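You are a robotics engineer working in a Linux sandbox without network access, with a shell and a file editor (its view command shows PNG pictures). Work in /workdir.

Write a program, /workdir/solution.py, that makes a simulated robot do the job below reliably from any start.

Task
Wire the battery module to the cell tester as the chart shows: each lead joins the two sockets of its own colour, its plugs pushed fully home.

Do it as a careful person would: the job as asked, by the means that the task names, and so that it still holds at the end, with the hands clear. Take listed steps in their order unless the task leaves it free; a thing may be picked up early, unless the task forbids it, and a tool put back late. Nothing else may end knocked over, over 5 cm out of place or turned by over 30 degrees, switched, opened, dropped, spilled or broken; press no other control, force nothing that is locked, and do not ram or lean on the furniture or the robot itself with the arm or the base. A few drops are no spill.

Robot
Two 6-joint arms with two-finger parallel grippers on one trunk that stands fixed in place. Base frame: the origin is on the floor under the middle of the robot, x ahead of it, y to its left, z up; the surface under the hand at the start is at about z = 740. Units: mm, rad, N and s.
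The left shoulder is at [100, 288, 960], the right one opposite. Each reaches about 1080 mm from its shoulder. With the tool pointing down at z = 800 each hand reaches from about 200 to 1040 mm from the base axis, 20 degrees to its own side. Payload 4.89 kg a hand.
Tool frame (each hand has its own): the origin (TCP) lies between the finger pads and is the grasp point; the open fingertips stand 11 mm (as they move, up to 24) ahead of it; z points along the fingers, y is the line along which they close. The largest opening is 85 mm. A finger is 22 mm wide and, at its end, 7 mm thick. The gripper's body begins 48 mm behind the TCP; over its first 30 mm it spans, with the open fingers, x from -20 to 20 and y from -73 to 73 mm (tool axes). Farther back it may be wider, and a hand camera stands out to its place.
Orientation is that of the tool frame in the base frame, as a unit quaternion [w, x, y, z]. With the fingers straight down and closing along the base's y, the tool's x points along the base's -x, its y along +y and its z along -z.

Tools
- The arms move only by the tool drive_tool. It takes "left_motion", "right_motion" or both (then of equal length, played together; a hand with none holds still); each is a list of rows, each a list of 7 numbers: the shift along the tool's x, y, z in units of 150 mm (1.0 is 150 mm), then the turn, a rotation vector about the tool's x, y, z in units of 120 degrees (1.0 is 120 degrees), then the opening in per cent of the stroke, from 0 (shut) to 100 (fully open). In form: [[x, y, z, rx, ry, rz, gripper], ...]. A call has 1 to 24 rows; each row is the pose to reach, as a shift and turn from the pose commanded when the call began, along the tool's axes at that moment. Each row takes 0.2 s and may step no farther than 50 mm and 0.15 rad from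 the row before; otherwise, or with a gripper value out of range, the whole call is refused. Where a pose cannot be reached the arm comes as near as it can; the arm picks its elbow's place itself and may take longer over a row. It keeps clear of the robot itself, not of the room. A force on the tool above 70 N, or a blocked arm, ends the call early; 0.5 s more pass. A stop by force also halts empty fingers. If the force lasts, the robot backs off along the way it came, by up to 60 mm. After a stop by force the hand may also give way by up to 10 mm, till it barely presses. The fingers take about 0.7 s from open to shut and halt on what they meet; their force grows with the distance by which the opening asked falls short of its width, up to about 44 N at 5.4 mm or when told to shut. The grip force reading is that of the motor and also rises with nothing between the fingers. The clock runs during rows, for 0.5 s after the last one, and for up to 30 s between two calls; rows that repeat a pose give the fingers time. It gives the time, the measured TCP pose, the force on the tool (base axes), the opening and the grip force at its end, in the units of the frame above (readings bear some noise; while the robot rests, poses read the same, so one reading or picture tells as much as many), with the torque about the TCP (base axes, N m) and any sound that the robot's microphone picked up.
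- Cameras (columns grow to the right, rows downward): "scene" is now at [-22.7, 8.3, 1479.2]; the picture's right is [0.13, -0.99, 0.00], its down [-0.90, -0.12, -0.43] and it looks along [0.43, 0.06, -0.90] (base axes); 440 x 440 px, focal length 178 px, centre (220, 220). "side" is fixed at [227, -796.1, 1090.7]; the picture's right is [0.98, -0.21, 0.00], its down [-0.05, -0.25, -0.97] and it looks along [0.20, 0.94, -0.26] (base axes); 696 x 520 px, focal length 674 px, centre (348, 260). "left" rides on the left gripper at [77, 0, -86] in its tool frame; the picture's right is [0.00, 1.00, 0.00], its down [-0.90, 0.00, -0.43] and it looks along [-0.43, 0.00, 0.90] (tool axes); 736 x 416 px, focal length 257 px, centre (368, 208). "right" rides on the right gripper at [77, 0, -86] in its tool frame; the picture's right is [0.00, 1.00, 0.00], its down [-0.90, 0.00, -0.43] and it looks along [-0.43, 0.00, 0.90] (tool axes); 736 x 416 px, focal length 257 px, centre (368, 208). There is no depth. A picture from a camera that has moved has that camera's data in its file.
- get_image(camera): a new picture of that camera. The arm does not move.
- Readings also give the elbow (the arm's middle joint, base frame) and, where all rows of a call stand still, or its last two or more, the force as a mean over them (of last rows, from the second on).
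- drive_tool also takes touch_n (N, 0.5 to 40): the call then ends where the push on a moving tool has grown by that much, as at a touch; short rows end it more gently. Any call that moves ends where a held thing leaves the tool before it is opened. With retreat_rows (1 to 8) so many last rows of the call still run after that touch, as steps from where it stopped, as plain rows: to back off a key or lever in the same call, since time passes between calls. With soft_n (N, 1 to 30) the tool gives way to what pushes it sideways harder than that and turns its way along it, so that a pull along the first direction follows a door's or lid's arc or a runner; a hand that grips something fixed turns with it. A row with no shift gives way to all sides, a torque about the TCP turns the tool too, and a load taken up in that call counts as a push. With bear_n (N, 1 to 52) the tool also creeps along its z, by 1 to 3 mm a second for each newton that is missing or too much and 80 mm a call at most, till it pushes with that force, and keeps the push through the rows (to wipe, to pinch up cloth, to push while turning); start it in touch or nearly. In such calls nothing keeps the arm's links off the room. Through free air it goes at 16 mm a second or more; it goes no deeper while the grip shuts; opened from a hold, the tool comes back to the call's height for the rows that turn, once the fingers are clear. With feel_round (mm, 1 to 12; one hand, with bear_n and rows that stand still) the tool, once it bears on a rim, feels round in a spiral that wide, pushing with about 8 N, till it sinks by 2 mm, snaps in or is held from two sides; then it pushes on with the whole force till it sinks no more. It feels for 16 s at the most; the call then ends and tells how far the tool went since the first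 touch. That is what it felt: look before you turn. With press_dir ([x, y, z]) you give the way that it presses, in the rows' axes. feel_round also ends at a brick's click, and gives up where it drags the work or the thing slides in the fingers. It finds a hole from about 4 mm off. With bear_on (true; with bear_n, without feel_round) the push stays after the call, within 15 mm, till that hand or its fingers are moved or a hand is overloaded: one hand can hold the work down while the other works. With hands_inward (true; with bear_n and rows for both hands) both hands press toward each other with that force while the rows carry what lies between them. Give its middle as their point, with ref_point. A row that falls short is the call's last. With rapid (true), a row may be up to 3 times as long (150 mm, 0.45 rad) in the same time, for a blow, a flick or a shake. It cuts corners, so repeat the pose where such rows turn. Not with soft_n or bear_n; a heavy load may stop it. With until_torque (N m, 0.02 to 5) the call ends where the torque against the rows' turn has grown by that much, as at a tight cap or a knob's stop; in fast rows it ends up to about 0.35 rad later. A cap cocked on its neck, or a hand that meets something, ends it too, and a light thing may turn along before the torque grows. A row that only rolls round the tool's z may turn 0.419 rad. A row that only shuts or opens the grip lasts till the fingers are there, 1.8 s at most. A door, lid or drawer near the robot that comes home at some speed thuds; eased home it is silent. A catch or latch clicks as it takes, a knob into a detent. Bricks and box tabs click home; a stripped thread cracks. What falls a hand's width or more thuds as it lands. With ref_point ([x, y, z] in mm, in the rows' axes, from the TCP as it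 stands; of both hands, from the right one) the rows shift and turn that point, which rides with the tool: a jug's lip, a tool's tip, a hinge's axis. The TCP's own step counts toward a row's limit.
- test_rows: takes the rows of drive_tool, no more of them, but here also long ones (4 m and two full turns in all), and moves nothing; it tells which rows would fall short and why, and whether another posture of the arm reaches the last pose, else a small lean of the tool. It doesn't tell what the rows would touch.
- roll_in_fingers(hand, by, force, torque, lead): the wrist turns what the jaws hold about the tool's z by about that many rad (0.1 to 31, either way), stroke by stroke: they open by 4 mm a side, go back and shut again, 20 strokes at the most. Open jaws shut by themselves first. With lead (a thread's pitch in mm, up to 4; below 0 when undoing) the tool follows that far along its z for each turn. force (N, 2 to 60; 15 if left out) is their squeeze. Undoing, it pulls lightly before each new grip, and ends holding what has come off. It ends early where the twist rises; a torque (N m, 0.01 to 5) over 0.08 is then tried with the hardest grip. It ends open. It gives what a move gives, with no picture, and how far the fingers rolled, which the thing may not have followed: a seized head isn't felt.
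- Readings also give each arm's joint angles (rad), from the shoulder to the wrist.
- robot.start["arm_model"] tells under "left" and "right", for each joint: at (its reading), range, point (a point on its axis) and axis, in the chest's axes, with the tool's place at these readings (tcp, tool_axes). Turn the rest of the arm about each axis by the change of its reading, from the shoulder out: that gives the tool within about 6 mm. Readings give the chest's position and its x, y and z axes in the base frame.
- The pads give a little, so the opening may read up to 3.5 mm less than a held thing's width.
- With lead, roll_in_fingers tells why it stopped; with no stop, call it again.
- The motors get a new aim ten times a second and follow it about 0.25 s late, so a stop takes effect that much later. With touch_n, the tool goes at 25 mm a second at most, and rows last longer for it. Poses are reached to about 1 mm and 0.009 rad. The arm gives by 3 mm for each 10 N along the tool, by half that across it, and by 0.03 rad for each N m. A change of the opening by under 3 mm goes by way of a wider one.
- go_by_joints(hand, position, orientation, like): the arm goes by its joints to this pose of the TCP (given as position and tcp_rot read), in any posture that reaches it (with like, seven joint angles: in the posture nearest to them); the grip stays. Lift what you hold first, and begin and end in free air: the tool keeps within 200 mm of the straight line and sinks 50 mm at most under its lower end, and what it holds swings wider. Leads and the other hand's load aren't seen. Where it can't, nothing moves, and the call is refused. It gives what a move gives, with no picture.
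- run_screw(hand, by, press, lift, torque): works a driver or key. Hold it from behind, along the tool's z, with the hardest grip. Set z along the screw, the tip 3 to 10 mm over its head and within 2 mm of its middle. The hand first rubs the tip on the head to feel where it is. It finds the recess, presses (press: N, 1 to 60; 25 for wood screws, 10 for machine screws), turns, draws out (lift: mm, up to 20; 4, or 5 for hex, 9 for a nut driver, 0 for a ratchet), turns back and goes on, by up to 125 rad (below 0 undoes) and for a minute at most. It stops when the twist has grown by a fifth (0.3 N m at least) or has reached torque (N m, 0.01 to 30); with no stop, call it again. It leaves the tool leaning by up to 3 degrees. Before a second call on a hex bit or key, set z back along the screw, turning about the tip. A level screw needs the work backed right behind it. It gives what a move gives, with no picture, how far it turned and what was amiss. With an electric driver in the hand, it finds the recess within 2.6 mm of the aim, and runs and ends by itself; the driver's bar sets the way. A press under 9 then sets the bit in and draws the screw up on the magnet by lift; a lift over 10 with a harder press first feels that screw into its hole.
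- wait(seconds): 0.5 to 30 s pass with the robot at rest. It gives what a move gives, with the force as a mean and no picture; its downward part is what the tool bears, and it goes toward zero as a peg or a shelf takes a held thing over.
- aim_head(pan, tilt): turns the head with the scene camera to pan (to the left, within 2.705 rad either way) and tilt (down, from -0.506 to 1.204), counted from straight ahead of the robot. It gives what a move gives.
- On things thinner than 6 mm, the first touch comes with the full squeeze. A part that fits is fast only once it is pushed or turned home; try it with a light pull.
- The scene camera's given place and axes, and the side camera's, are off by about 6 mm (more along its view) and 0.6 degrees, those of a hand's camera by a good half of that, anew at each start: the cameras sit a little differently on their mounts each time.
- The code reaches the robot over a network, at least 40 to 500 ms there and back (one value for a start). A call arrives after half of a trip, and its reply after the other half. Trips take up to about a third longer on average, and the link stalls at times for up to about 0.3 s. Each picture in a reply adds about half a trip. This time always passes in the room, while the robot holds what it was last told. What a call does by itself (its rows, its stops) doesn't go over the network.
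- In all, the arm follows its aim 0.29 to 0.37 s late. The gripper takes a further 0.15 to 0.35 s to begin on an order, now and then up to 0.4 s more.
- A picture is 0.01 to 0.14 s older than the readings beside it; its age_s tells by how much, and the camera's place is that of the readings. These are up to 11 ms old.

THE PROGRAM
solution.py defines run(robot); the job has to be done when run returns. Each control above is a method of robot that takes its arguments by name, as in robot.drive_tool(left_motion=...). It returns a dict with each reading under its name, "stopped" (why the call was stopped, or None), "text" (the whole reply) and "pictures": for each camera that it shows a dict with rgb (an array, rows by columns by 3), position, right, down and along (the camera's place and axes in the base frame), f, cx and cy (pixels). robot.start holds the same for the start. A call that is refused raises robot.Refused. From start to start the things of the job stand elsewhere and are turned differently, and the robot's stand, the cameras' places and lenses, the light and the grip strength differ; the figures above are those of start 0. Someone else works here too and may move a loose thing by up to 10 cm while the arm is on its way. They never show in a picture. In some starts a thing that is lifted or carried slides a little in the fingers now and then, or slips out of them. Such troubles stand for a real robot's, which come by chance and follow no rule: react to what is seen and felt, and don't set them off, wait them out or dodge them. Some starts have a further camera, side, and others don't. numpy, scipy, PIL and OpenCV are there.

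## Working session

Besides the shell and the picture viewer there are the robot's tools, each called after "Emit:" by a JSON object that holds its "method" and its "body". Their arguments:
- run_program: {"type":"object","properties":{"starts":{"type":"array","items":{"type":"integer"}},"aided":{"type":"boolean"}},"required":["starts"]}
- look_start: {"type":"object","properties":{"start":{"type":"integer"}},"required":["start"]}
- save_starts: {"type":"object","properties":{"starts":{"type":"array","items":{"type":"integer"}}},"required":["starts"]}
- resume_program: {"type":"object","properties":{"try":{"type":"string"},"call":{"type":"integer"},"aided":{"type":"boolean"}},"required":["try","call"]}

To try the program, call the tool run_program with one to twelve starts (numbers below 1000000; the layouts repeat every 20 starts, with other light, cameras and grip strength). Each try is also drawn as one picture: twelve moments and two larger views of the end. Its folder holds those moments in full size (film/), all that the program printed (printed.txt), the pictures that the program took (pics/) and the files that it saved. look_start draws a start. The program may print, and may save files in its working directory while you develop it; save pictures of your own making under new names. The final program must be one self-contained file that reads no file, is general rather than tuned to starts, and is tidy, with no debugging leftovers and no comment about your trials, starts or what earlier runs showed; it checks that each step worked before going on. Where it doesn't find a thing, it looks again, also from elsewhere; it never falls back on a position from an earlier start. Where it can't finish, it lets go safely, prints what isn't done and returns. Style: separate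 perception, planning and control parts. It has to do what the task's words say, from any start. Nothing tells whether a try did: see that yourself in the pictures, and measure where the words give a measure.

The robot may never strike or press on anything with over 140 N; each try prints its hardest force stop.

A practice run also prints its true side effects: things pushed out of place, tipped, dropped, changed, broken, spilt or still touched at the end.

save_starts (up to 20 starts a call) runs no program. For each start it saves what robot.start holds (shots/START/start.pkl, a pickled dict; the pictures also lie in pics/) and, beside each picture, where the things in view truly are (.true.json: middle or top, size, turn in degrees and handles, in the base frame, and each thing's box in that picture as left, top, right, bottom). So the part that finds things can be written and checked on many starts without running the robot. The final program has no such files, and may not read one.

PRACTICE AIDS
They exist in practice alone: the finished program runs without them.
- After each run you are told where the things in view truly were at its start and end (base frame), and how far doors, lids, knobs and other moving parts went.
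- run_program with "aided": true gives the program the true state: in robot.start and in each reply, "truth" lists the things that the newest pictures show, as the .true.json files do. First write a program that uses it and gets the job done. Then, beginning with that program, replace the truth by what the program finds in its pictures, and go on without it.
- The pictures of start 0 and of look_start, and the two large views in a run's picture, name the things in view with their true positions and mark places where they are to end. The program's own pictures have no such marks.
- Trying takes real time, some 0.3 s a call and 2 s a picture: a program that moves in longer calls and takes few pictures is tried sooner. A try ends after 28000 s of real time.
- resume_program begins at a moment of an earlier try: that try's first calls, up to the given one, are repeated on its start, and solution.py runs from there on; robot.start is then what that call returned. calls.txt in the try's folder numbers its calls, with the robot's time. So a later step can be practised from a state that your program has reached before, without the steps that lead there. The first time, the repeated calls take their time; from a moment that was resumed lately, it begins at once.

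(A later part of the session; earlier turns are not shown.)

```bash
cd /workdir; python3 -m pip list 2>/dev/null; python3 -c "
import cv2, scipy, numpy; print(cv2.__version__, scipy.__version__, numpy.__version__)
try:
    import matplotlib; print('mpl')
except Exception as e: print(e)
"; mkdir -p dev; cat > dev/mont.py <<'E'
import pickle, json, numpy as np, cv2
S=[pickle.load(open(f'shots/{i}/start.pkl','rb')) for i in range(20)]
for i,s in enumerate(S):
    print(i, s['left_position'], s['right_position'], s['head pan, tilt'], s['chest position'], list(s['pictures']), [ (p['f'],p['rgb'].shape) for p in s['pictures'].values()])
    t=json.load(open(f'shots/{i}/pics/000_scene.true.json'))
    for th in t['things']:
        if 'lead' not in th['name'] and 'plug' not in th['name']: print('   ',th)
    print('   ',[(th['name'].split()[0],th['centre'][:2],th['yaw'],th['centre'][2]) for th in t['things'] if 'plug' in th['name']])
ims=[]
for s in S:
    im=s['pictures']['scene']['rgb'][60:280,100:340]
    ims.append(cv2.resize(im,None,fx=2,fy=2,interpolation=cv2.INTER_CUBIC))
for k in range(2):
    m=np.vstack([np.hstack(ims[k*10+r*4:k*10+r*4+4] if r<2 else ims[k*10+8:k*10+10]+[0*ims[0]]*2) for r in range(3)])
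    cv2.imwrite(f'dev/scenes{k}.png',m[...,::-1])
E
python3 dev/mont.py
```

```text
4.12.0 1.16.1 2.3.5
No module named 'matplotlib'
0 [534.4, 424.4, 1078.7] [585.3, -141.8, 1090.0] [0.129, 1.126] [0.1, -0.1, 960.0] ['scene', 'right', 'left', 'side'] [(177.7, (440, 440, 3)), (257.0, (416, 736, 3)), (257.0, (416, 736, 3)), (673.8, (520, 696, 3))]
    {'name': 'cell tester', 'centre': [618.0, -68.0, 797.0], 'size': [230.0, 120.0, 115.0], 'yaw': -90.0, 'tilt': 0, 'foot_top_z': [740.0, 855.0], 'box': [230, 145, 282, 184]}
    [('black', [449.0, 312.0], -89.0, 746.0), ('black', [451.0, 200.0], -92.0, 746.0), ('blue', [462.0, 253.0], -90.0, 746.0), ('blue', [462.0, 141.0], -90.0, 746.0), ('red', [475.0, 113.0], -90.0, 746.0), ('red', [475.0, 1.0], -90.0, 746.0), ('green', [433.0, 46.0], -99.0, 746.0), ('green', [415.0, -65.0], -99.0, 746.0), ('yellow', [504.0, -188.0], -76.0, 746.0), ('yellow', [531.0, -297.0], -76.0, 746.0)]
1 [605.8, 164.0, 1051.1] [580.9, -331.8, 1089.0] [-0.279, 1.04] [-0.0, -0.2, 960.2] ['scene', 'right', 'left', 'side'] [(217.2, (440, 440, 3)), (257.0, (416, 736, 3)), (257.0, (416, 736, 3)), (630.2, (520, 696, 3))]
    {'name': 'battery module', 'centre': [663.0, 39.0, 780.0], 'size': [230.0, 120.0, 80.0], 'yaw': -92.0, 'tilt': 0, 'foot_top_z': [740.0, 820.0], 'box': [131, 149, 192, 192]}
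    [('black', [515.0, 158.0], -116.0, 746.0), ('black', [466.0, 57.0], -116.0, 746.0), ('blue', [501.0, 117.0], -82.0, 746.0), ('blue', [515.0, 3.0], -80.0, 746.0), ('red', [525.0, -37.0], -90.0, 746.0), ('red', [526.0, -149.0], -90.0, 746.0), ('green', [512.0, -87.0], -83.0, 746.0), ('green', [524.0, -198.0], -84.0, 746.0), ('yellow', [450.0, -322.0], -81.0, 746.0), ('yellow', [468.0, -433.0], -81.0, 746.0)]
2 [583.3, 539.0, 1056.2] [546.5, -124.0, 1108.5] [0.269, 1.016] [0.0, 0.0, 960.1] ['scene', 'right', 'left', 'side'] [(181.4, (440, 440, 3)), (257.0, (416, 736, 3)), (257.0, (416, 736, 3)), (714.3, (520, 696, 3))]
    {'name': 'thumb nut', 'centre': [573.0, 529.0, 753.0], 'size': [26.0, 26.0, 15.0], 'yaw': 90.0, 'tilt': 0, 'foot_top_z': [746.0, 761.0]}
    [('black', [529.0, 380.0], -105.0, 746.0), ('black', [500.0, 272.0], -105.0, 746.0), ('blue', [591.0, 230.0], -85.0, 746.0), ('blue', [602.0, 119.0], -85.0, 746.0), ('red', [590.0, 163.0], -89.0, 746.0), ('red', [591.0, 51.0], -89.0, 746.0), ('green', [599.0, 20.0], -91.0, 746.0), ('green', [596.0, -92.0], -91.0, 746.0), ('yellow', [501.0, -59.0], -117.0, 746.0), ('yellow', [445.0, -156.0], -118.0, 746.0)]
3 [563.4, 270.2, 1070.4] [541.9, -142.8, 1085.9] [-0.075, 1.133] [-0.1, -0.0, 960.0] ['scene', 'right', 'left', 'side'] [(179.1, (440, 440, 3)), (257.0, (416, 736, 3)), (257.0, (416, 736, 3)), (714.3, (520, 696, 3))]
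    {'name': 'cell tester', 'centre': [604.0, -126.0, 797.0], 'size': [230.0, 120.0, 115.0], 'yaw': -89.0, 'tilt': 0, 'foot_top_z': [740.0, 855.0], 'box': [210, 141, 263, 179]}
    [('black', [493.0, 253.0], -101.0, 746.0), ('black', [472.0, 143.0], -101.0, 746.0), ('blue', [459.0, 207.0], -92.0, 746.0), ('blue', [452.0, 95.0], -92.0, 746.0), ('red', [449.0, 63.0], -94.0, 746.0), ('red', [442.0, -49.0], -94.0, 746.0), ('green', [475.0, -80.0], -90.0, 746.0), ('green', [476.0, -192.0], -90.0, 746.0), ('yellow', [483.0, -112.0], -92.0, 746.0), ('yellow', [476.0, -224.0], -94.0, 746.0)]
4 [534.3, 169.1, 1066.0] [594.1, -223.5, 1047.7] [-0.044, 1.028] [0.0, -0.1, 960.2] ['scene', 'right', 'left', 'side'] [(173.1, (440, 440, 3)), (257.0, (416, 736, 3)), (257.0, (416, 736, 3)), (668.5, (520, 696, 3))]
    {'name': 'cell tester', 'centre': [618.0, -168.0, 797.0], 'size': [230.0, 120.0, 115.0], 'yaw': -90.0, 'tilt': 0, 'foot_top_z': [740.0, 855.0], 'box': [225, 167, 273, 200]}
    [('black', [516.0, 320.0], -101.0, 746.0), ('black', [497.0, 210.0], -102.0, 746.0), ('blue', [533.0, 255.0], -115.0, 746.0), ('blue', [458.0, 166.0], -117.0, 746.0), ('red', [435.0, 86.0], -125.0, 746.0), ('red', [371.0, -6.0], -125.0, 746.0), ('green', [444.0, -57.0], -86.0, 746.0), ('green', [452.0, -168.0], -86.0, 746.0), ('yellow', [373.0, -211.0], -91.0, 746.0), ('yellow', [371.0, -323.0], -91.0, 746.0)]
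5 [629.0, 366.4, 1118.3] [532.1, -176.8, 1091.3] [-0.15, 1.121] [0.1, -0.2, 959.9] ['scene', 'right', 'left', 'side'] [(185.5, (440, 440, 3)), (257.0, (416, 736, 3)), (257.0, (416, 736, 3)), (714.3, (520, 696, 3))]
    {'name': 'cell tester', 'centre': [618.0, -118.0, 797.0], 'size': [230.0, 120.0, 115.0], 'yaw': -90.0, 'tilt': 0, 'foot_top_z': [740.0, 855.0], 'box': [196, 139, 249, 179]}
    [('black', [397.0, 256.0], -71.0, 746.0), ('black', [445.0, 155.0], -73.0, 746.0), ('blue', [441.0, 215.0], -92.0, 746.0), ('blue', [447.0, 102.0], -85.0, 746.0), ('red', [458.0, 63.0], -89.0, 746.0), ('red', [460.0, -49.0], -89.0, 746.0), ('green', [451.0, -3.0], -83.0, 746.0), ('green', [465.0, -114.0], -83.0, 746.0), ('yellow', [416.0, -150.0], -91.0, 746.0), ('yellow', [413.0, -262.0], -91.0, 746.0)]
6 [516.2, 218.8, 1110.2] [541.7, -143.6, 1116.1] [0.082, 1.086] [-0.0, 0.0, 960.0] ['scene', 'right', 'left', 'side'] [(179.2, (440, 440, 3)), (257.0, (416, 736, 3)), (257.0, (416, 736, 3)), (642.5, (520, 696, 3))]
    {'name': 'cell tester', 'centre': [600.0, -123.0, 797.0], 'size': [230.0, 120.0, 115.0], 'yaw': -90.0, 'tilt': 0, 'foot_top_z': [740.0, 855.0], 'box': [230, 158, 283, 195]}
    [('black', [448.0, 262.0], -117.0, 746.0), ('black', [397.0, 162.0], -117.0, 746.0), ('blue', [495.0, 99.0], -107.0, 746.0), ('blue', [462.0, -8.0], -107.0, 746.0), ('red', [478.0, 63.0], -91.0, 746.0), ('red', [475.0, -49.0], -91.0, 746.0), ('green', [475.0, -80.0], -90.0, 746.0), ('green', [475.0, -192.0], -90.0, 746.0), ('yellow', [382.0, -156.0], -116.0, 746.0), ('yellow', [332.0, -256.0], -116.0, 746.0)]
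7 [534.9, 167.5, 1057.9] [523.9, -198.4, 1070.6] [-0.024, 0.998] [0.1, 0.0, 960.1] ['scene', 'right', 'left', 'side'] [(184.9, (440, 440, 3)), (257.0, (416, 736, 3)), (257.0, (416, 736, 3)), (642.7, (520, 696, 3))]
    {'name': 'cell tester', 'centre': [661.0, -168.0, 797.0], 'size': [230.0, 120.0, 115.0], 'yaw': -92.0, 'tilt': 0, 'foot_top_z': [740.0, 855.0], 'box': [225, 163, 275, 197]}
    [('black', [505.0, 312.0], -100.0, 746.0), ('black', [486.0, 202.0], -100.0, 746.0), ('blue', [540.0, 89.0], -93.0, 746.0), ('blue', [534.0, -23.0], -93.0, 746.0), ('red', [517.0, 22.0], -87.0, 746.0), ('red', [522.0, -90.0], -87.0, 746.0), ('green', [435.0, -40.0], -92.0, 746.0), ('green', [430.0, -152.0], -92.0, 746.0), ('yellow', [525.0, -204.0], -95.0, 746.0), ('yellow', [516.0, -315.0], -95.0, 746.0)]
8 [522.3, 203.5, 1040.3] [523.9, -198.1, 1089.0] [-0.099, 1.026] [-0.0, 0.0, 960.0] ['scene', 'right', 'left', 'side'] [(189.5, (440, 440, 3)), (257.0, (416, 736, 3)), (257.0, (416, 736, 3)), (690.9, (520, 696, 3))]
    {'name': 'battery module', 'centre': [599.0, 131.0, 780.0], 'size': [230.0, 120.0, 80.0], 'yaw': -88.0, 'tilt': 0, 'foot_top_z': [740.0, 820.0], 'box': [152, 172, 204, 206]}
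    [('black', [455.0, 276.0], -104.0, 746.0), ('black', [428.0, 168.0], -104.0, 746.0), ('blue', [429.0, 117.0], -72.0, 746.0), ('blue', [447.0, 5.0], -65.0, 746.0), ('red', [466.0, 62.0], -94.0, 746.0), ('red', [440.0, -50.0], -92.0, 746.0), ('green', [480.0, -81.0], -94.0, 746.0), ('green', [473.0, -193.0], -94.0, 746.0), ('yellow', [491.0, -232.0], -72.0, 746.0), ('yellow', [525.0, -339.0], -72.0, 746.0)]
9 [541.2, 330.7, 1011.0] [671.8, -236.0, 1057.3] [0.122, 1.038] [-0.2, 0.1, 960.0] ['scene', 'right', 'left', 'side'] [(178.6, (440, 440, 3)), (257.0, (416, 736, 3)), (257.0, (416, 736, 3)), (663.7, (520, 696, 3))]
    {'name': 'output socket', 'centre': [551.0, 439.0, 762.0], 'size': [22.0, 16.0, 32.0], 'yaw': -90.0, 'tilt': 0, 'foot_top_z': [746.0, 778.0], 'box': [146, 185, 153, 192]}
    [('black', [507.0, 384.0], -89.0, 746.0), ('black', [508.0, 272.0], -89.0, 746.0), ('blue', [452.0, 220.0], -94.0, 746.0), ('blue', [445.0, 108.0], -94.0, 746.0), ('red', [444.0, 67.0], -93.0, 746.0), ('red', [439.0, -45.0], -93.0, 746.0), ('green', [421.0, -1.0], -86.0, 746.0), ('green', [428.0, -113.0], -86.0, 746.0), ('yellow', [398.0, -212.0], -91.0, 746.0), ('yellow', [396.0, -324.0], -91.0, 746.0)]
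10 [627.0, 368.2, 1115.8] [584.6, -201.9, 1059.6] [0.03, 1.1] [-0.1, -0.0, 960.0] ['scene', 'right', 'left', 'side'] [(189.8, (440, 440, 3)), (257.0, (416, 736, 3)), (257.0, (416, 736, 3)), (632.8, (520, 696, 3))]
    {'name': 'cell tester', 'centre': [616.0, -122.0, 797.0], 'size': [230.0, 120.0, 115.0], 'yaw': -91.0, 'tilt': 0, 'foot_top_z': [740.0, 855.0], 'box': [228, 147, 282, 184]}
    [('black', [497.0, 368.0], -108.0, 746.0), ('black', [461.0, 262.0], -108.0, 746.0), ('blue', [466.0, 130.0], -89.0, 746.0), ('blue', [467.0, 18.0], -89.0, 746.0), ('red', [442.0, 62.0], -96.0, 746.0), ('red', [430.0, -49.0], -96.0, 746.0), ('green', [475.0, -80.0], -90.0, 746.0), ('green', [475.0, -192.0], -90.0, 746.0), ('yellow', [371.0, -219.0], -77.0, 746.0), ('yellow', [397.0, -328.0], -77.0, 746.0)]
11 [582.5, 215.8, 1108.9] [682.5, -340.0, 1040.1] [-0.099, 0.946] [0.1, -0.2, 959.9] ['scene', 'right', 'left', 'side'] [(165.5, (440, 440, 3)), (257.0, (416, 736, 3)), (257.0, (416, 736, 3)), (714.3, (520, 696, 3))]
    {'name': 'cell tester', 'centre': [718.0, -218.0, 797.0], 'size': [230.0, 120.0, 115.0], 'yaw': -90.0, 'tilt': 0, 'foot_top_z': [740.0, 855.0], 'box': [221, 171, 264, 201]}
    [('black', [493.0, 184.0], -84.0, 746.0), ('black', [504.0, 72.0], -84.0, 746.0), ('blue', [544.0, 9.0], -80.0, 746.0), ('blue', [564.0, -101.0], -79.0, 746.0), ('red', [587.0, -34.0], -81.0, 746.0), ('red', [604.0, -145.0], -81.0, 746.0), ('green', [561.0, -181.0], -93.0, 746.0), ('green', [554.0, -293.0], -93.0, 746.0), ('yellow', [601.0, -240.0], -87.0, 746.0), ('yellow', [607.0, -352.0], -87.0, 746.0)]
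12 [647.6, 273.4, 1103.3] [556.1, -281.0, 1083.0] [-0.007, 0.925] [0.1, -0.0, 960.0] ['scene', 'right', 'left', 'side'] [(220.1, (440, 440, 3)), (257.0, (416, 736, 3)), (257.0, (416, 736, 3)), (672.3, (520, 696, 3))]
    {'name': 'cell tester', 'centre': [668.0, -168.0, 797.0], 'size': [230.0, 120.0, 115.0], 'yaw': -90.0, 'tilt': 0, 'foot_top_z': [740.0, 855.0], 'box': [230, 173, 290, 212]}
    [('black', [441.0, 227.0], -92.0, 746.0), ('black', [438.0, 115.0], -92.0, 746.0), ('blue', [526.0, 54.0], -118.0, 746.0), ('blue', [473.0, -45.0], -118.0, 746.0), ('red', [480.0, 10.0], -91.0, 746.0), ('red', [478.0, -102.0], -91.0, 746.0), ('green', [553.0, -117.0], -100.0, 746.0), ('green', [534.0, -228.0], -100.0, 746.0), ('yellow', [536.0, -175.0], -82.0, 746.0), ('yellow', [551.0, -286.0], -82.0, 746.0)]
13 [674.3, 342.1, 1083.7] [631.1, -224.6, 1077.8] [0.113, 0.962] [-0.0, 0.1, 960.1] ['scene', 'right', 'left', 'side'] [(171.0, (440, 440, 3)), (257.0, (416, 736, 3)), (257.0, (416, 736, 3)), (656.6, (520, 696, 3))]
    {'name': 'cell tester', 'centre': [718.0, -68.0, 797.0], 'size': [230.0, 120.0, 115.0], 'yaw': -90.0, 'tilt': 0, 'foot_top_z': [740.0, 855.0], 'box': [226, 169, 270, 202]}
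    [('black', [579.0, 305.0], -93.0, 746.0), ('black', [573.0, 194.0], -93.0, 746.0), ('blue', [547.0, 253.0], -88.0, 746.0), ('blue', [551.0, 141.0], -89.0, 746.0), ('red', [497.0, 189.0], -82.0, 746.0), ('red', [513.0, 78.0], -82.0, 746.0), ('green', [609.0, -24.0], -105.0, 746.0), ('green', [581.0, -133.0], -105.0, 746.0), ('yellow', [510.0, -189.0], -118.0, 746.0), ('yellow', [458.0, -288.0], -118.0, 746.0)]
14 [575.7, 249.5, 1018.5] [541.8, -143.9, 1065.5] [-0.045, 1.016] [-0.2, 0.0, 960.1] ['scene', 'right', 'left', 'side'] [(203.9, (440, 440, 3)), (257.0, (416, 736, 3)), (257.0, (416, 736, 3)), (714.3, (520, 696, 3))]
    {'name': 'battery module', 'centre': [596.0, 136.0, 780.0], 'size': [230.0, 120.0, 80.0], 'yaw': -82.0, 'tilt': 0, 'foot_top_z': [740.0, 820.0], 'box': [151, 171, 208, 211]}
    [('black', [487.0, 362.0], -97.0, 746.0), ('black', [474.0, 251.0], -97.0, 746.0), ('blue', [452.0, 206.0], -92.0, 746.0), ('blue', [448.0, 94.0], -92.0, 746.0), ('red', [475.0, 63.0], -90.0, 746.0), ('red', [475.0, -49.0], -90.0, 746.0), ('green', [401.0, -79.0], -74.0, 746.0), ('green', [432.0, -187.0], -74.0, 746.0), ('yellow', [458.0, -242.0], -53.0, 746.0), ('yellow', [525.0, -331.0], -53.0, 746.0)]
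15 [671.4, 409.0, 1044.6] [524.0, -199.3, 1056.0] [-0.077, 1.119] [-0.1, 0.2, 960.0] ['scene', 'right', 'left', 'side'] [(228.4, (440, 440, 3)), (257.0, (416, 736, 3)), (257.0, (416, 736, 3)), (714.3, (520, 696, 3))]
    {'name': 'cell tester', 'centre': [601.0, -126.0, 797.0], 'size': [230.0, 120.0, 115.0], 'yaw': -93.0, 'tilt': 0, 'foot_top_z': [740.0, 855.0], 'box': [210, 129, 275, 173]}
    [('black', [382.0, 265.0], -90.0, 746.0), ('black', [380.0, 152.0], -89.0, 746.0), ('blue', [467.0, 217.0], -91.0, 746.0), ('blue', [465.0, 105.0], -91.0, 746.0), ('red', [416.0, 74.0], -91.0, 746.0), ('red', [415.0, -38.0], -91.0, 746.0), ('green', [419.0, 9.0], -93.0, 746.0), ('green', [411.0, -103.0], -95.0, 746.0), ('yellow', [464.0, -142.0], -87.0, 746.0), ('yellow', [469.0, -253.0], -87.0, 746.0)]
16 [552.4, 327.1, 1072.0] [540.6, -149.1, 1081.8] [0.152, 0.857] [-0.1, -0.1, 959.9] ['scene', 'right', 'left', 'side'] [(172.2, (440, 440, 3)), (257.0, (416, 736, 3)), (257.0, (416, 736, 3)), (706.7, (520, 696, 3))]
    {'name': 'cell tester', 'centre': [698.0, -120.0, 797.0], 'size': [230.0, 120.0, 115.0], 'yaw': -88.0, 'tilt': 0, 'foot_top_z': [740.0, 855.0], 'box': [239, 194, 286, 227]}
    [('black', [528.0, 259.0], -119.0, 746.0), ('black', [474.0, 161.0], -119.0, 746.0), ('blue', [578.0, 208.0], -106.0, 746.0), ('blue', [547.0, 101.0], -106.0, 746.0), ('red', [582.0, 61.0], -89.0, 746.0), ('red', [583.0, -51.0], -89.0, 746.0), ('green', [462.0, -26.0], -72.0, 746.0), ('green', [496.0, -133.0], -73.0, 746.0), ('yellow', [524.0, -228.0], -107.0, 746.0), ('yellow', [490.0, -335.0], -107.0, 746.0)]
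17 [669.8, 417.6, 1048.7] [553.4, -89.7, 1091.7] [0.054, 1.051] [0.1, 0.1, 959.9] ['scene', 'right', 'left', 'side'] [(187.2, (440, 440, 3)), (257.0, (416, 736, 3)), (257.0, (416, 736, 3)), (584.5, (520, 696, 3))]
    {'name': 'cell tester', 'centre': [618.0, -68.0, 797.0], 'size': [230.0, 120.0, 115.0], 'yaw': -90.0, 'tilt': 0, 'foot_top_z': [740.0, 855.0], 'box': [217, 158, 269, 194]}
    [('black', [439.0, 323.0], -81.0, 746.0), ('black', [470.0, 213.0], -83.0, 746.0), ('blue', [443.0, 262.0], -99.0, 746.0), ('blue', [425.0, 151.0], -99.0, 746.0), ('red', [419.0, 116.0], -83.0, 746.0), ('red', [429.0, 4.0], -84.0, 746.0), ('green', [400.0, 44.0], -98.0, 746.0), ('green', [383.0, -67.0], -98.0, 746.0), ('yellow', [365.0, -114.0], -108.0, 746.0), ('yellow', [338.0, -226.0], -95.0, 746.0)]
18 [596.9, 446.0, 1113.6] [540.6, -148.4, 1049.9] [0.246, 1.014] [0.0, 0.1, 960.0] ['scene', 'right', 'left', 'side'] [(216.7, (440, 440, 3)), (257.0, (416, 736, 3)), (257.0, (416, 736, 3)), (657.1, (520, 696, 3))]
    {'name': 'cell tester', 'centre': [618.0, -68.0, 797.0], 'size': [230.0, 120.0, 115.0], 'yaw': -90.0, 'tilt': 0, 'foot_top_z': [740.0, 855.0], 'box': [248, 159, 313, 209]}
    [('black', [430.0, 414.0], -94.0, 746.0), ('black', [422.0, 303.0], -94.0, 746.0), ('blue', [430.0, 268.0], -87.0, 746.0), ('blue', [435.0, 156.0], -87.0, 746.0), ('red', [420.0, 123.0], -95.0, 746.0), ('red', [410.0, 12.0], -95.0, 746.0), ('green', [496.0, -25.0], -105.0, 746.0), ('green', [466.0, -133.0], -104.0, 746.0), ('yellow', [474.0, -67.0], -79.0, 746.0), ('yellow', [497.0, -176.0], -78.0, 746.0)]
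19 [546.8, 123.7, 1110.9] [524.0, -400.8, 1087.1] [-0.223, 1.03] [-0.1, 0.1, 960.1] ['scene', 'right', 'left', 'side'] [(171.5, (440, 440, 3)), (257.0, (416, 736, 3)), (257.0, (416, 736, 3)), (708.4, (520, 696, 3))]
    {'name': 'cell tester', 'centre': [599.0, -226.0, 797.0], 'size': [230.0, 120.0, 115.0], 'yaw': -93.0, 'tilt': 0, 'foot_top_z': [740.0, 855.0], 'box': [207, 166, 256, 202]}
    [('black', [439.0, 169.0], -83.0, 746.0), ('black', [461.0, 61.0], -82.0, 746.0), ('blue', [488.0, 122.0], -102.0, 746.0), ('blue', [465.0, 13.0], -95.0, 746.0), ('red', [474.0, -24.0], -94.0, 746.0), ('red', [466.0, -135.0], -94.0, 746.0), ('green', [481.0, -173.0], -96.0, 746.0), ('green', [468.0, -284.0], -96.0, 746.0), ('yellow', [418.0, -219.0], -72.0, 746.0), ('yellow', [458.0, -324.0], -70.0, 746.0)]
```

View /workdir/dev/scenes0.png

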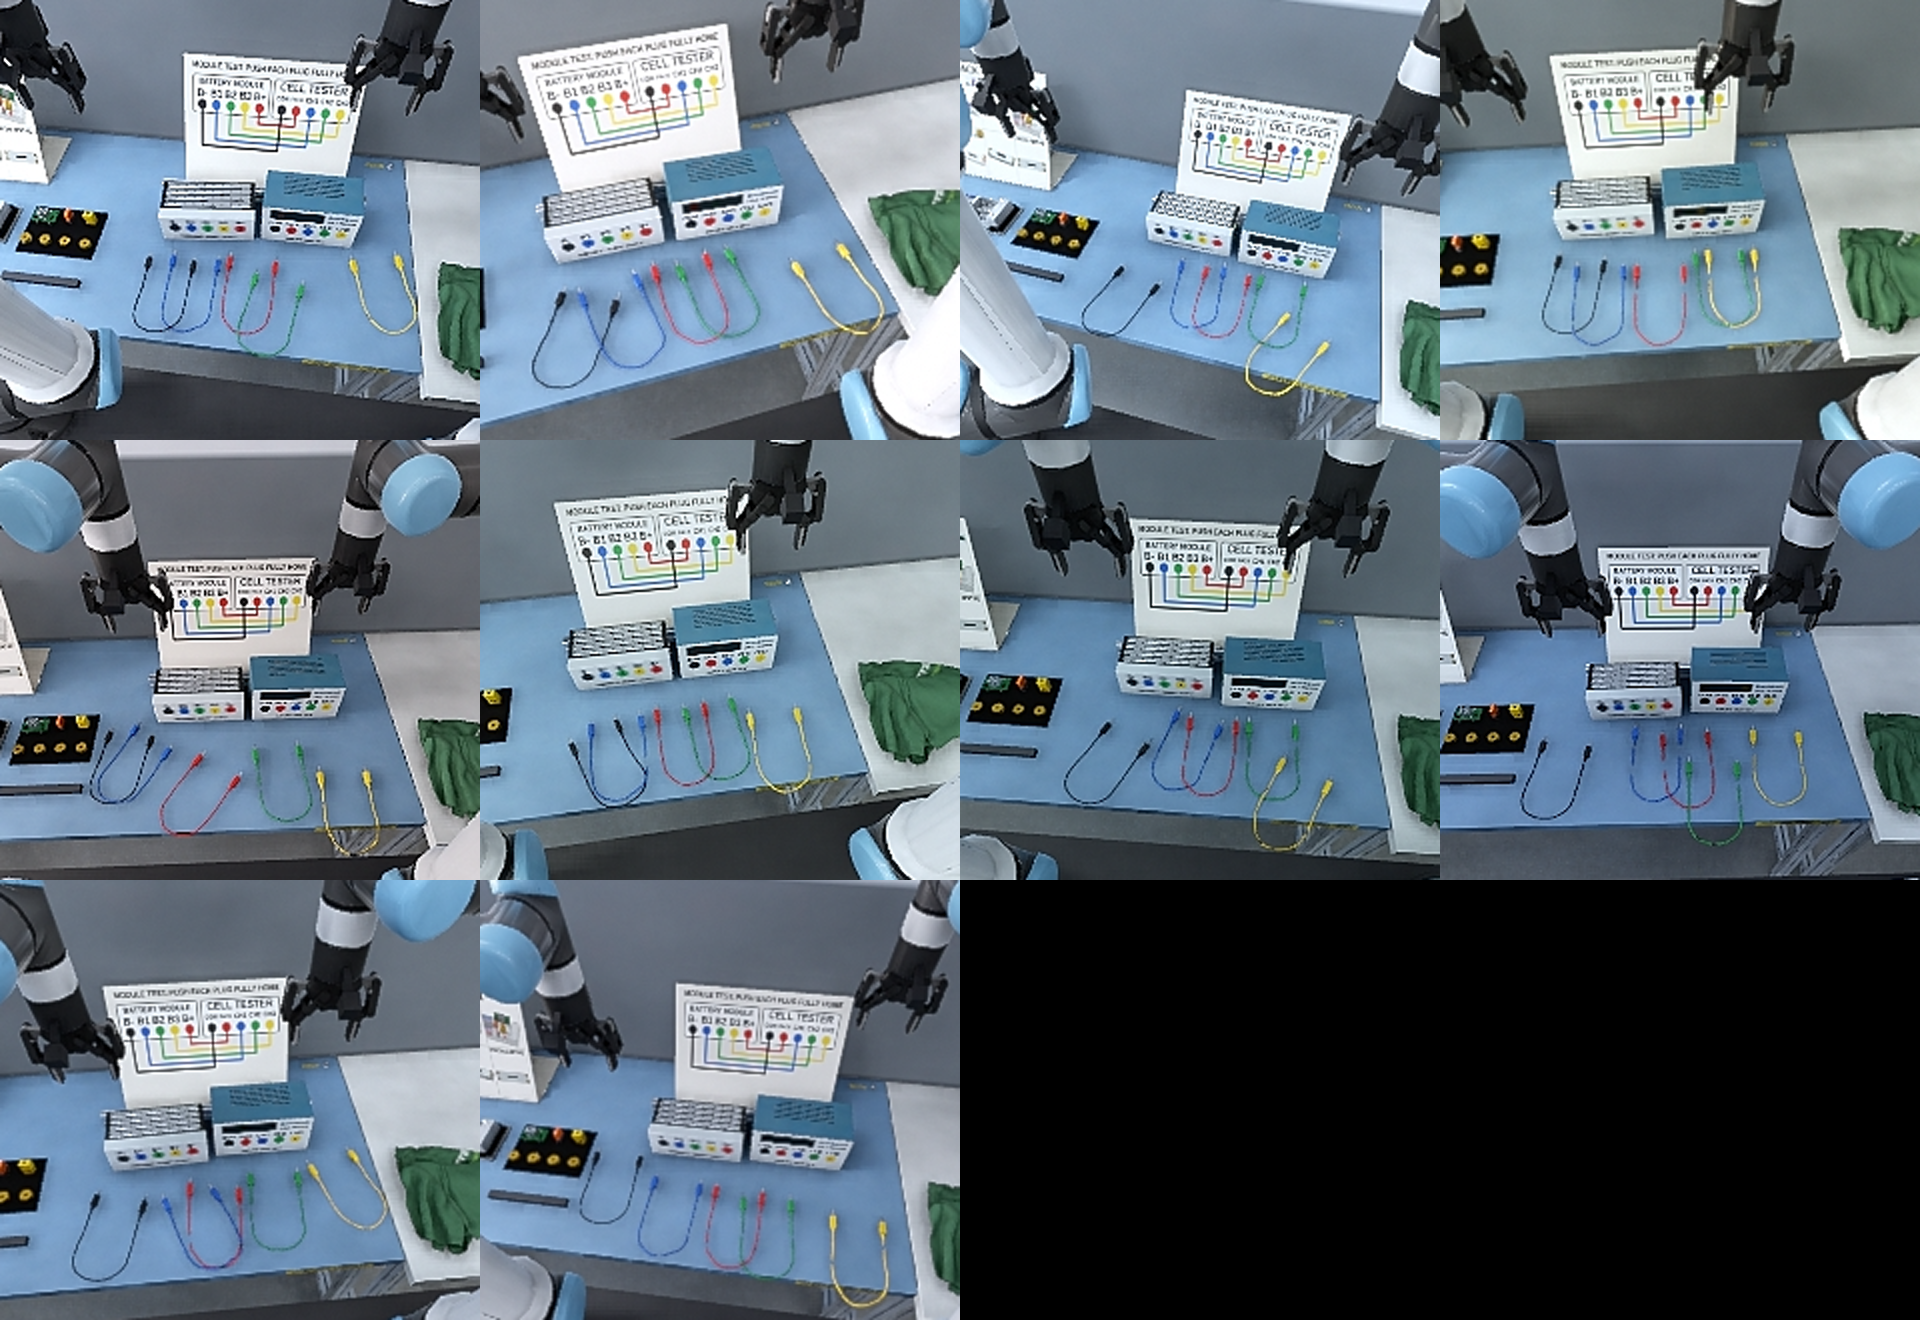

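View /workdir/dev/scenes1.png

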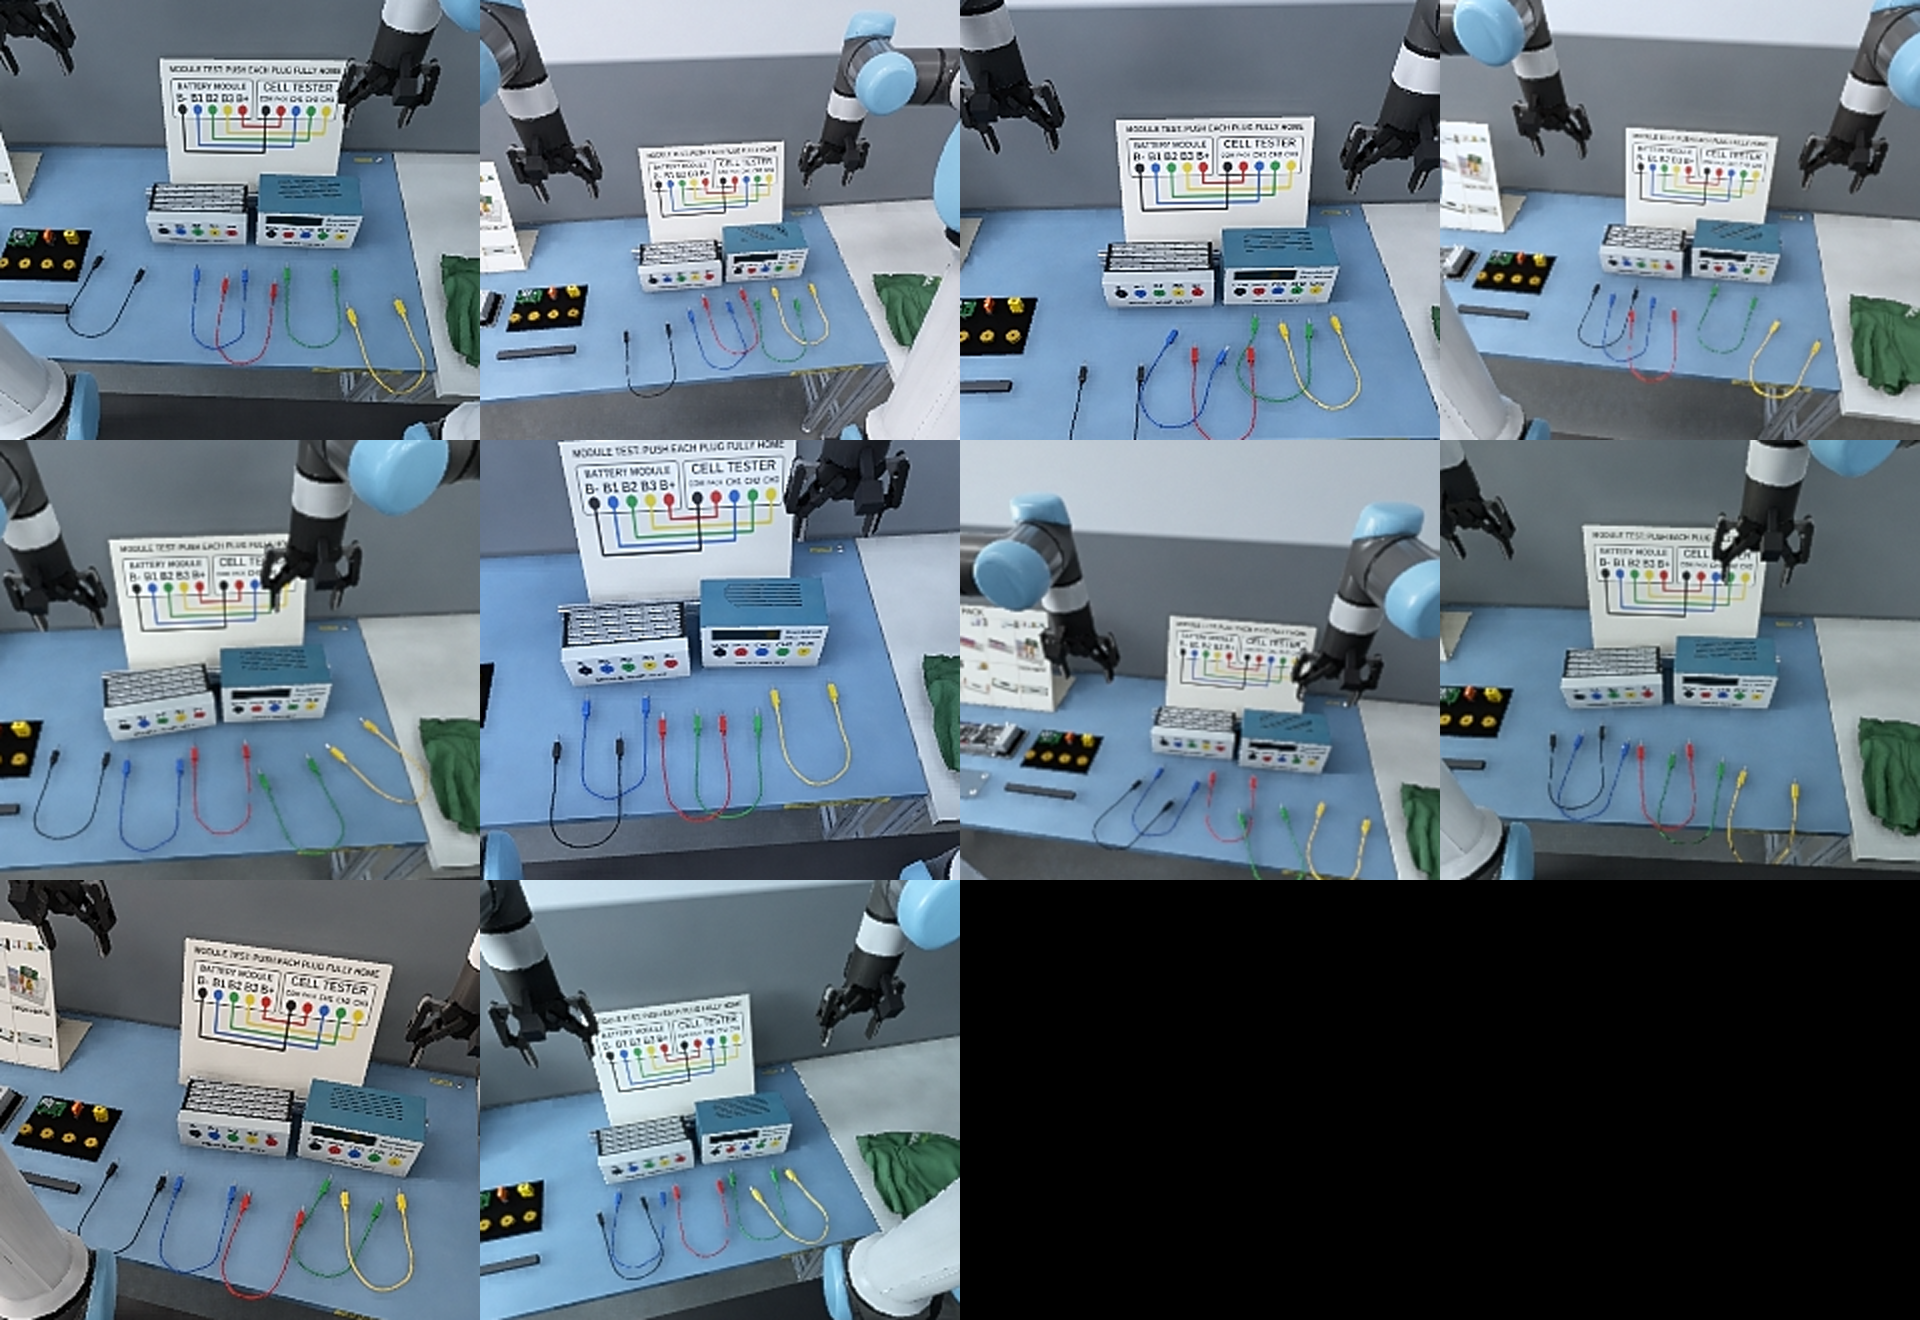

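```bash
cd /workdir; cat > dev/lib0.py <<'E'
import numpy as np, pickle, time, os, sys
from scipy.spatial.transform import Rotation as Rot

def quat_R(q): return Rot.from_quat([q[1],q[2],q[3],q[0]]).as_matrix()
def tool_R(yaw, tilt):
    R0=np.array([[-1,0,0],[0,1,0],[0,0,-1.]])
    return Rot.from_euler('z',yaw).as_matrix()@Rot.from_euler('y',-tilt).as_matrix()@R0
LOG=[]
class Arm:
    def __init__(s, robot, side):
        s.r=robot; s.side=side; s.last=robot.start
        s.p=np.array(robot.start[side+'_position']); s.R=quat_R(robot.start[side+'_tcp_rot']); s.g=min(100,robot.start[side+'_finger_gap']/.85)
    def go(s,p=None,R=None,g=None,step=40,hold=0,**kw):
        p=s.p if p is None else np.array(p,float); R=s.R if R is None else R; g=s.g if g is None else g
        d=s.R.T@(p-s.p); rv=Rot.from_matrix(s.R.T@R).as_rotvec()
        n=int(max(1,np.ceil(np.linalg.norm(d)/step),np.ceil(np.linalg.norm(rv)/.13)))
        rows=[[*(d*k/n/150),*(rv*k/n/np.radians(120)),g] for k in range(1,n+1)]
        rows+= [rows[-1]]*hold
        t=time.time()
        o=s.r.drive_tool(**{s.side+'_motion':[[float(x) for x in r] for r in rows]},**kw)
        s.last=o; s.p=p; s.R=R; s.g=g
        m=np.array(o[s.side+'_position']); mR=quat_R(o[s.side+'_tcp_rot'])
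        print(f"t={o['time_s']} real={time.time()-t:.1f} {s.side} cmd",np.round(p,1),'got',m,'rot',np.round(Rot.from_matrix(mR@R.T).as_rotvec(),4),'F',o[s.side+'_force'],'gap',o[s.side+'_finger_gap'],o[s.side+'_finger_force'],o['stopped'],list(o.get('pictures',{})))
        if o['stopped'] or kw.get('bear_n'): s.p=m; s.R=mR; print(o['text'])
        return o
    def pic(s,cam=None):
        t=time.time()
        o=s.r.get_image(camera=cam or s.side); LOG.append(o); print('pic',len(LOG)-1,time.time()-t); return o
def dump(): pickle.dump(LOG,open('log.pkl','wb'))
E
cat dev/lib0.py > solution.py; cat >> solution.py <<'E'
def run(robot):
    print(os.getcwd(), sys.version, os.path.exists('/workdir/dev'))
    L=Arm(robot,'left'); R=Arm(robot,'right')
    o=R.go([400,-68,950],tool_R(0,np.radians(20))); print(o['text']); print(o.keys())
    o=R.pic(); print(o['text']); print(o.keys()); print(o.get('truth'))
    R.go([460,-68,860],g=30); R.pic()
    R.go([500,-68,810],g=14); R.pic()
    R.go([500,-28,810],g=14); R.pic()
    R.go([480,-28,830],tool_R(0,np.radians(35))); R.pic()
    R.go([480,180,830],tool_R(0,np.radians(35))); R.pic()
    R.go([475,113,830],tool_R(0,0),g=100); R.pic()
    R.go([475,113,790],tool_R(0,0),g=100); R.pic()
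    R.pic('side'); R.pic('scene')
    dump()
E
```

```text
(no output)
```

Emit:
{"method": "run_program", "body": {"starts": [0], "aided": true}}

```text
start 0: the program ran to its end; ended at 13 s after 18 calls; force stops 0; side effects: none; picture: runs/002_start0/film.png
truly, at the start (base frame, mm): black test lead middle [333.0, 257.0, 743.0]; black plug middle [449.0, 312.0, 746.0], turned -89.0 degrees; black plug middle [451.0, 200.0, 746.0], turned -92.0 degrees; blue test lead middle [344.0, 196.0, 742.0]; blue plug middle [462.0, 253.0, 746.0], turned -90.0 degrees; blue plug middle [462.0, 141.0, 746.0], turned -90.0 degrees; red test lead middle [358.0, 57.0, 742.0]; red plug middle [475.0, 113.0, 746.0], turned -90.0 degrees; red plug middle [475.0, 1.0, 746.0], turned -90.0 degrees; green test lead middle [308.0, 9.0, 743.0]; green plug middle [433.0, 46.0, 746.0], turned -99.0 degrees; green plug middle [415.0, -65.0, 746.0], turned -99.0 degrees; yellow test lead middle [403.0, -271.0, 742.0]; yellow plug middle [504.0, -188.0, 746.0], turned -76.0 degrees; yellow plug middle [531.0, -297.0, 746.0], turned -76.0 degrees; cell tester middle [618.0, -68.0, 797.0], turned -90.0 degrees
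truly, at the end (base frame, mm): black test lead middle [333.0, 257.0, 743.0]; black plug middle [449.0, 312.0, 746.0], turned -89.0 degrees; black plug middle [451.0, 200.0, 746.0], turned -92.0 degrees; blue test lead middle [344.0, 196.0, 742.0]; blue plug middle [462.0, 253.0, 746.0], turned -90.0 degrees; blue plug middle [462.0, 141.0, 746.0], turned -90.0 degrees; red test lead middle [358.0, 57.0, 742.0]; red plug middle [475.0, 113.0, 746.0], turned -90.0 degrees; red plug middle [475.0, 1.0, 746.0], turned -90.0 degrees; green test lead middle [308.0, 9.0, 743.0]; green plug middle [433.0, 46.0, 746.0], turned -99.0 degrees; green plug middle [415.0, -65.0, 746.0], turned -99.0 degrees; yellow test lead middle [403.0, -271.0, 742.0]; yellow plug middle [504.0, -188.0, 746.0], turned -76.0 degrees; yellow plug middle [531.0, -297.0, 746.0], turned -76.0 degrees; battery module middle [598.0, 183.0, 780.0], turned -84.0 degrees
75.0, 113.0, 746.0], 'size': [12.0, 12.0, 59.0], 'yaw': -90.0, 'tilt': 90, 'foot_top_z': [740.0, 752.0]}, {'name': 'red plug', 'centre': [475.0, 1.0, 746.0], 'size': [12.0, 12.0, 59.0], 'yaw': -90.0, 'tilt': 90, 'foot_top_z': [740.0, 752.0]}, {'name': 'green test lead', 'centre': [308.0, 9.0, 743.0], 'corners': [[253.0, -25.0, 742.0], [388.0, -61.0, 746.0], [406.0, 50.0, 746.0], [266.0, 60.0, 745.0]], 'top_z': 746.0}, {'name': 'green plug', 'centre': [433.0, 46.0, 746.0], 'size': [12.0, 12.0, 59.0], 'yaw': -99.0, 'tilt': 90, 'foot_top_z': [740.0, 752.0]}, {'name': 'green plug', 'centre': [415.0, -65.0, 746.0], 'size': [12.0, 12.0, 59.0], 'yaw': -99.0, 'tilt': 90, 'foot_top_z': [740.0, 752.0]}, {'name': 'yellow test lead', 'centre': [403.0, -271.0, 742.0], 'corners': [[339.0, -253.0, 742.0], [370.0, -325.0, 742.0], [504.0, -303.0, 746.0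], [477.0, -195.0, 746.0]], 'top_z': 746.0}, {'name': 'yellow plug', 'centre': [504.0, -188.0, 746.0], 'size': [12.0, 12.0, 59.0], 'yaw': -76.0, 'tilt': 90, 'foot_top_z': [740.0, 752.0]}, {'name': 'yellow plug', 'centre': [531.0, -297.0, 746.0], 'size': [12.0, 12.0, 59.0], 'yaw': -76.0, 'tilt': 90, 'foot_top_z': [740.0, 752.0]}, {'name': 'cell tester', 'centre': [618.0, -68.0, 797.0], 'size': [230.0, 120.0, 115.0], 'yaw': -90.0, 'tilt': 0, 'foot_top_z': [740.0, 855.0]}]
t=4.1 real=0.8 right cmd [460. -68. 860.] got [459.  -69.5 860.2] rot [ 0.0013 -0.0026  0.0043] F [-0.6, -0.2, -0.6] gap 25.6 0.0 None []
pic 1 0.5227725505828857
t=5.3 real=0.4 right cmd [500. -68. 810.] got [498.9 -66.2 809.4] rot [ 0.0013 -0.0026  0.0043] F [0.6, -0.4, 0.6] gap 11.5 0.1 None []
pic 2 0.5087735652923584
t=6.4 real=0.4 right cmd [500. -28. 810.] got [499.2 -28.8 808.9] rot [-0.0007 -0.0026  0.0039] F [-0.1, -0.6, 0.5] gap 11.5 0.0 None []
pic 3 0.42577385902404785
t=7.8 real=0.6 right cmd [480. -28. 830.] got [479.8 -29.6 827.9] rot [-0.0007 -0.0029 -0.0044] F [1.0, 0.5, 0.0] gap 11.5 0.1 None []
pic 4 0.44115328788757324
t=9.8 real=0.7 right cmd [480. 180. 830.] got [478.5 180.6 830.8] rot [-0.0013  0.0015 -0.0025] F [-0.2, 0.9, 0.5] gap 11.5 0.2 None []
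pic 5 0.538661003112793
t=11.6 real=0.7 right cmd [475. 113. 830.] got [475.7 112.9 830.1] rot [ 0.    -0.004  0.   ] F [0.1, 0.2, 0.5] gap 84.8 0.1 None []
pic 6 0.6012852191925049
t=12.6 real=0.4 right cmd [475. 113. 790.] got [475.7 113.1 790.4] rot [-0.002 -0.002  0.   ] F [-0.7, 0.4, -0.3] gap 84.8 0.1 None []
pic 7 0.38411784172058105
pic 8 0.45632243156433105
pic 9 0.2880828380584717
```

```bash
cd /workdir; ls -R runs/002_start0; cut -c1-300 runs/002_start0/printed.txt | head -70; cat runs/002_start0/calls.txt | cut -c1-200
```

```text
runs/002_start0:
calls.txt
film
film.png
log.pkl
pics
printed.txt
solution.py

runs/002_start0/film:
00_0s.png
01_0s.png
02_5s.png
03_5s.png
04_5s.png
05_12s.png
06_12s.png
07_13s.png
08_13s.png
09_13s.png
10_13s.png
11_13s.png

runs/002_start0/pics:
000_left.json
000_left.png
000_right.json
000_right.png
000_scene.json
000_scene.png
000_side.json
000_side.png
002_right.json
002_right.png
004_right.json
004_right.png
007_right.json
007_right.png
009_right.json
009_right.png
011_right.json
011_right.png
013_right.json
013_right.png
016_right.json
016_right.png
018_right.json
018_right.png
019_side.json
019_side.png
020_scene.json
020_scene.png
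/workdir/runs/002_start0 3.13.15 (main, Aug  5 2026, 12:25:43) [GCC 15.3.0] True
t=2.1 real=0.8 right cmd [400. -68. 950.] got [399.2 -69.2 950.7] rot [ 0.0046 -0.0026 -0.0032] F [-0.2, -0.8, -0.9] gap 85.4 0.1 None []
time_s: 2.1
left_position: [534.3, 424.5, 1078.6]
left_tcp_rot: [0.0, 0.0, 1.0, 0.0]
left_force: [0.1, 0.0, 0.3]
left_ft_torque: [-0.01, 0.02, -0.02]
left_finger_gap: 85.2
left_finger_force: 0.0
left_joint angles: [-0.295, -0.075, 0.0, 1.806, 1.731, 1.571, -0.295]
left_elbow: [34.2, 405.9, 1384.7]
right_position: [399.2, -69.2, 950.7]
right_tcp_rot: [0.175, 0.002, 0.985, 0.002]
right_force: [-0.2, -0.8, -0.9]
right_ft_torque: [0.01, -0.06, -0.01]
right_finger_gap: 85.4
right_finger_force: 0.1
right_joint angles: [0.627, 0.009, 0.0, 2.208, 2.506, 1.772, 0.6]
right_elbow: [60.8, -413.2, 1384.5]
right joints allow a turn about the tool's z of: [2.443, -3.665]
chest position: [0.1, -0.1, 960.0]
chest axes: [[1.0, 0.0, 0.0], [0.0, 1.0, -0.0001], [0.0, 0.0001, 1.0]]
head pan, tilt: [0.129, 1.126]
dict_keys(['stopped', 'text', 'time_s', 'left_position', 'left_tcp_rot', 'left_force', 'left_ft_torque', 'left_finger_gap', 'left_finger_force', 'left_joint angles', 'left_elbow', 'right_position', 'right_tcp_rot', 'right_force', 'right_ft_torque', 'right_finger_gap', 'right_finger_force', 'right_jo
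pic 0 0.5945627689361572
taken
dict_keys(['stopped', 'text', 'taken', 'truth', 'pictures'])
[{'name': 'black test lead', 'centre': [333.0, 257.0, 743.0], 'corners': [[281.0, 301.0, 742.0], [285.0, 216.0, 745.0], [424.0, 201.0, 746.0], [422.0, 311.0, 746.0]], 'top_z': 746.0}, {'name': 'black plug', 'centre': [449.0, 312.0, 746.0], 'size': [12.0, 12.0, 59.0], 'yaw': -89.0, 'tilt': 90, 'foot_
t=4.1 real=0.8 right cmd [460. -68. 860.] got [459.  -69.5 860.2] rot [ 0.0013 -0.0026  0.0043] F [-0.6, -0.2, -0.6] gap 25.6 0.0 None []
pic 1 0.5227725505828857
t=5.3 real=0.4 right cmd [500. -68. 810.] got [498.9 -66.2 809.4] rot [ 0.0013 -0.0026  0.0043] F [0.6, -0.4, 0.6] gap 11.5 0.1 None []
pic 2 0.5087735652923584
t=6.4 real=0.4 right cmd [500. -28. 810.] got [499.2 -28.8 808.9] rot [-0.0007 -0.0026  0.0039] F [-0.1, -0.6, 0.5] gap 11.5 0.0 None []
pic 3 0.42577385902404785
t=7.8 real=0.6 right cmd [480. -28. 830.] got [479.8 -29.6 827.9] rot [-0.0007 -0.0029 -0.0044] F [1.0, 0.5, 0.0] gap 11.5 0.1 None []
pic 4 0.44115328788757324
t=9.8 real=0.7 right cmd [480. 180. 830.] got [478.5 180.6 830.8] rot [-0.0013  0.0015 -0.0025] F [-0.2, 0.9, 0.5] gap 11.5 0.2 None []
pic 5 0.538661003112793
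t=11.6 real=0.7 right cmd [475. 113. 830.] got [475.7 112.9 830.1] rot [ 0.    -0.004  0.   ] F [0.1, 0.2, 0.5] gap 84.8 0.1 None []
pic 6 0.6012852191925049
t=12.6 real=0.4 right cmd [475. 113. 790.] got [475.7 113.1 790.4] rot [-0.002 -0.002  0.   ] F [-0.7, 0.4, -0.3] gap 84.8 0.1 None []
pic 7 0.38411784172058105
pic 8 0.45632243156433105
pic 9 0.2880828380584717
1 2.1 s drive_tool
2 2.2 s get_image
3 4.1 s drive_tool
4 4.2 s get_image
5 5.3 s drive_tool
6 5.4 s get_image
7 6.4 s drive_tool
8 6.5 s get_image
9 7.8 s drive_tool
10 7.9 s get_image
11 9.8 s drive_tool
12 9.9 s get_image
13 11.6 s drive_tool
14 11.7 s get_image
15 12.6 s drive_tool
16 12.7 s get_image
17 12.8 s get_image
18 12.9 s get_image
```

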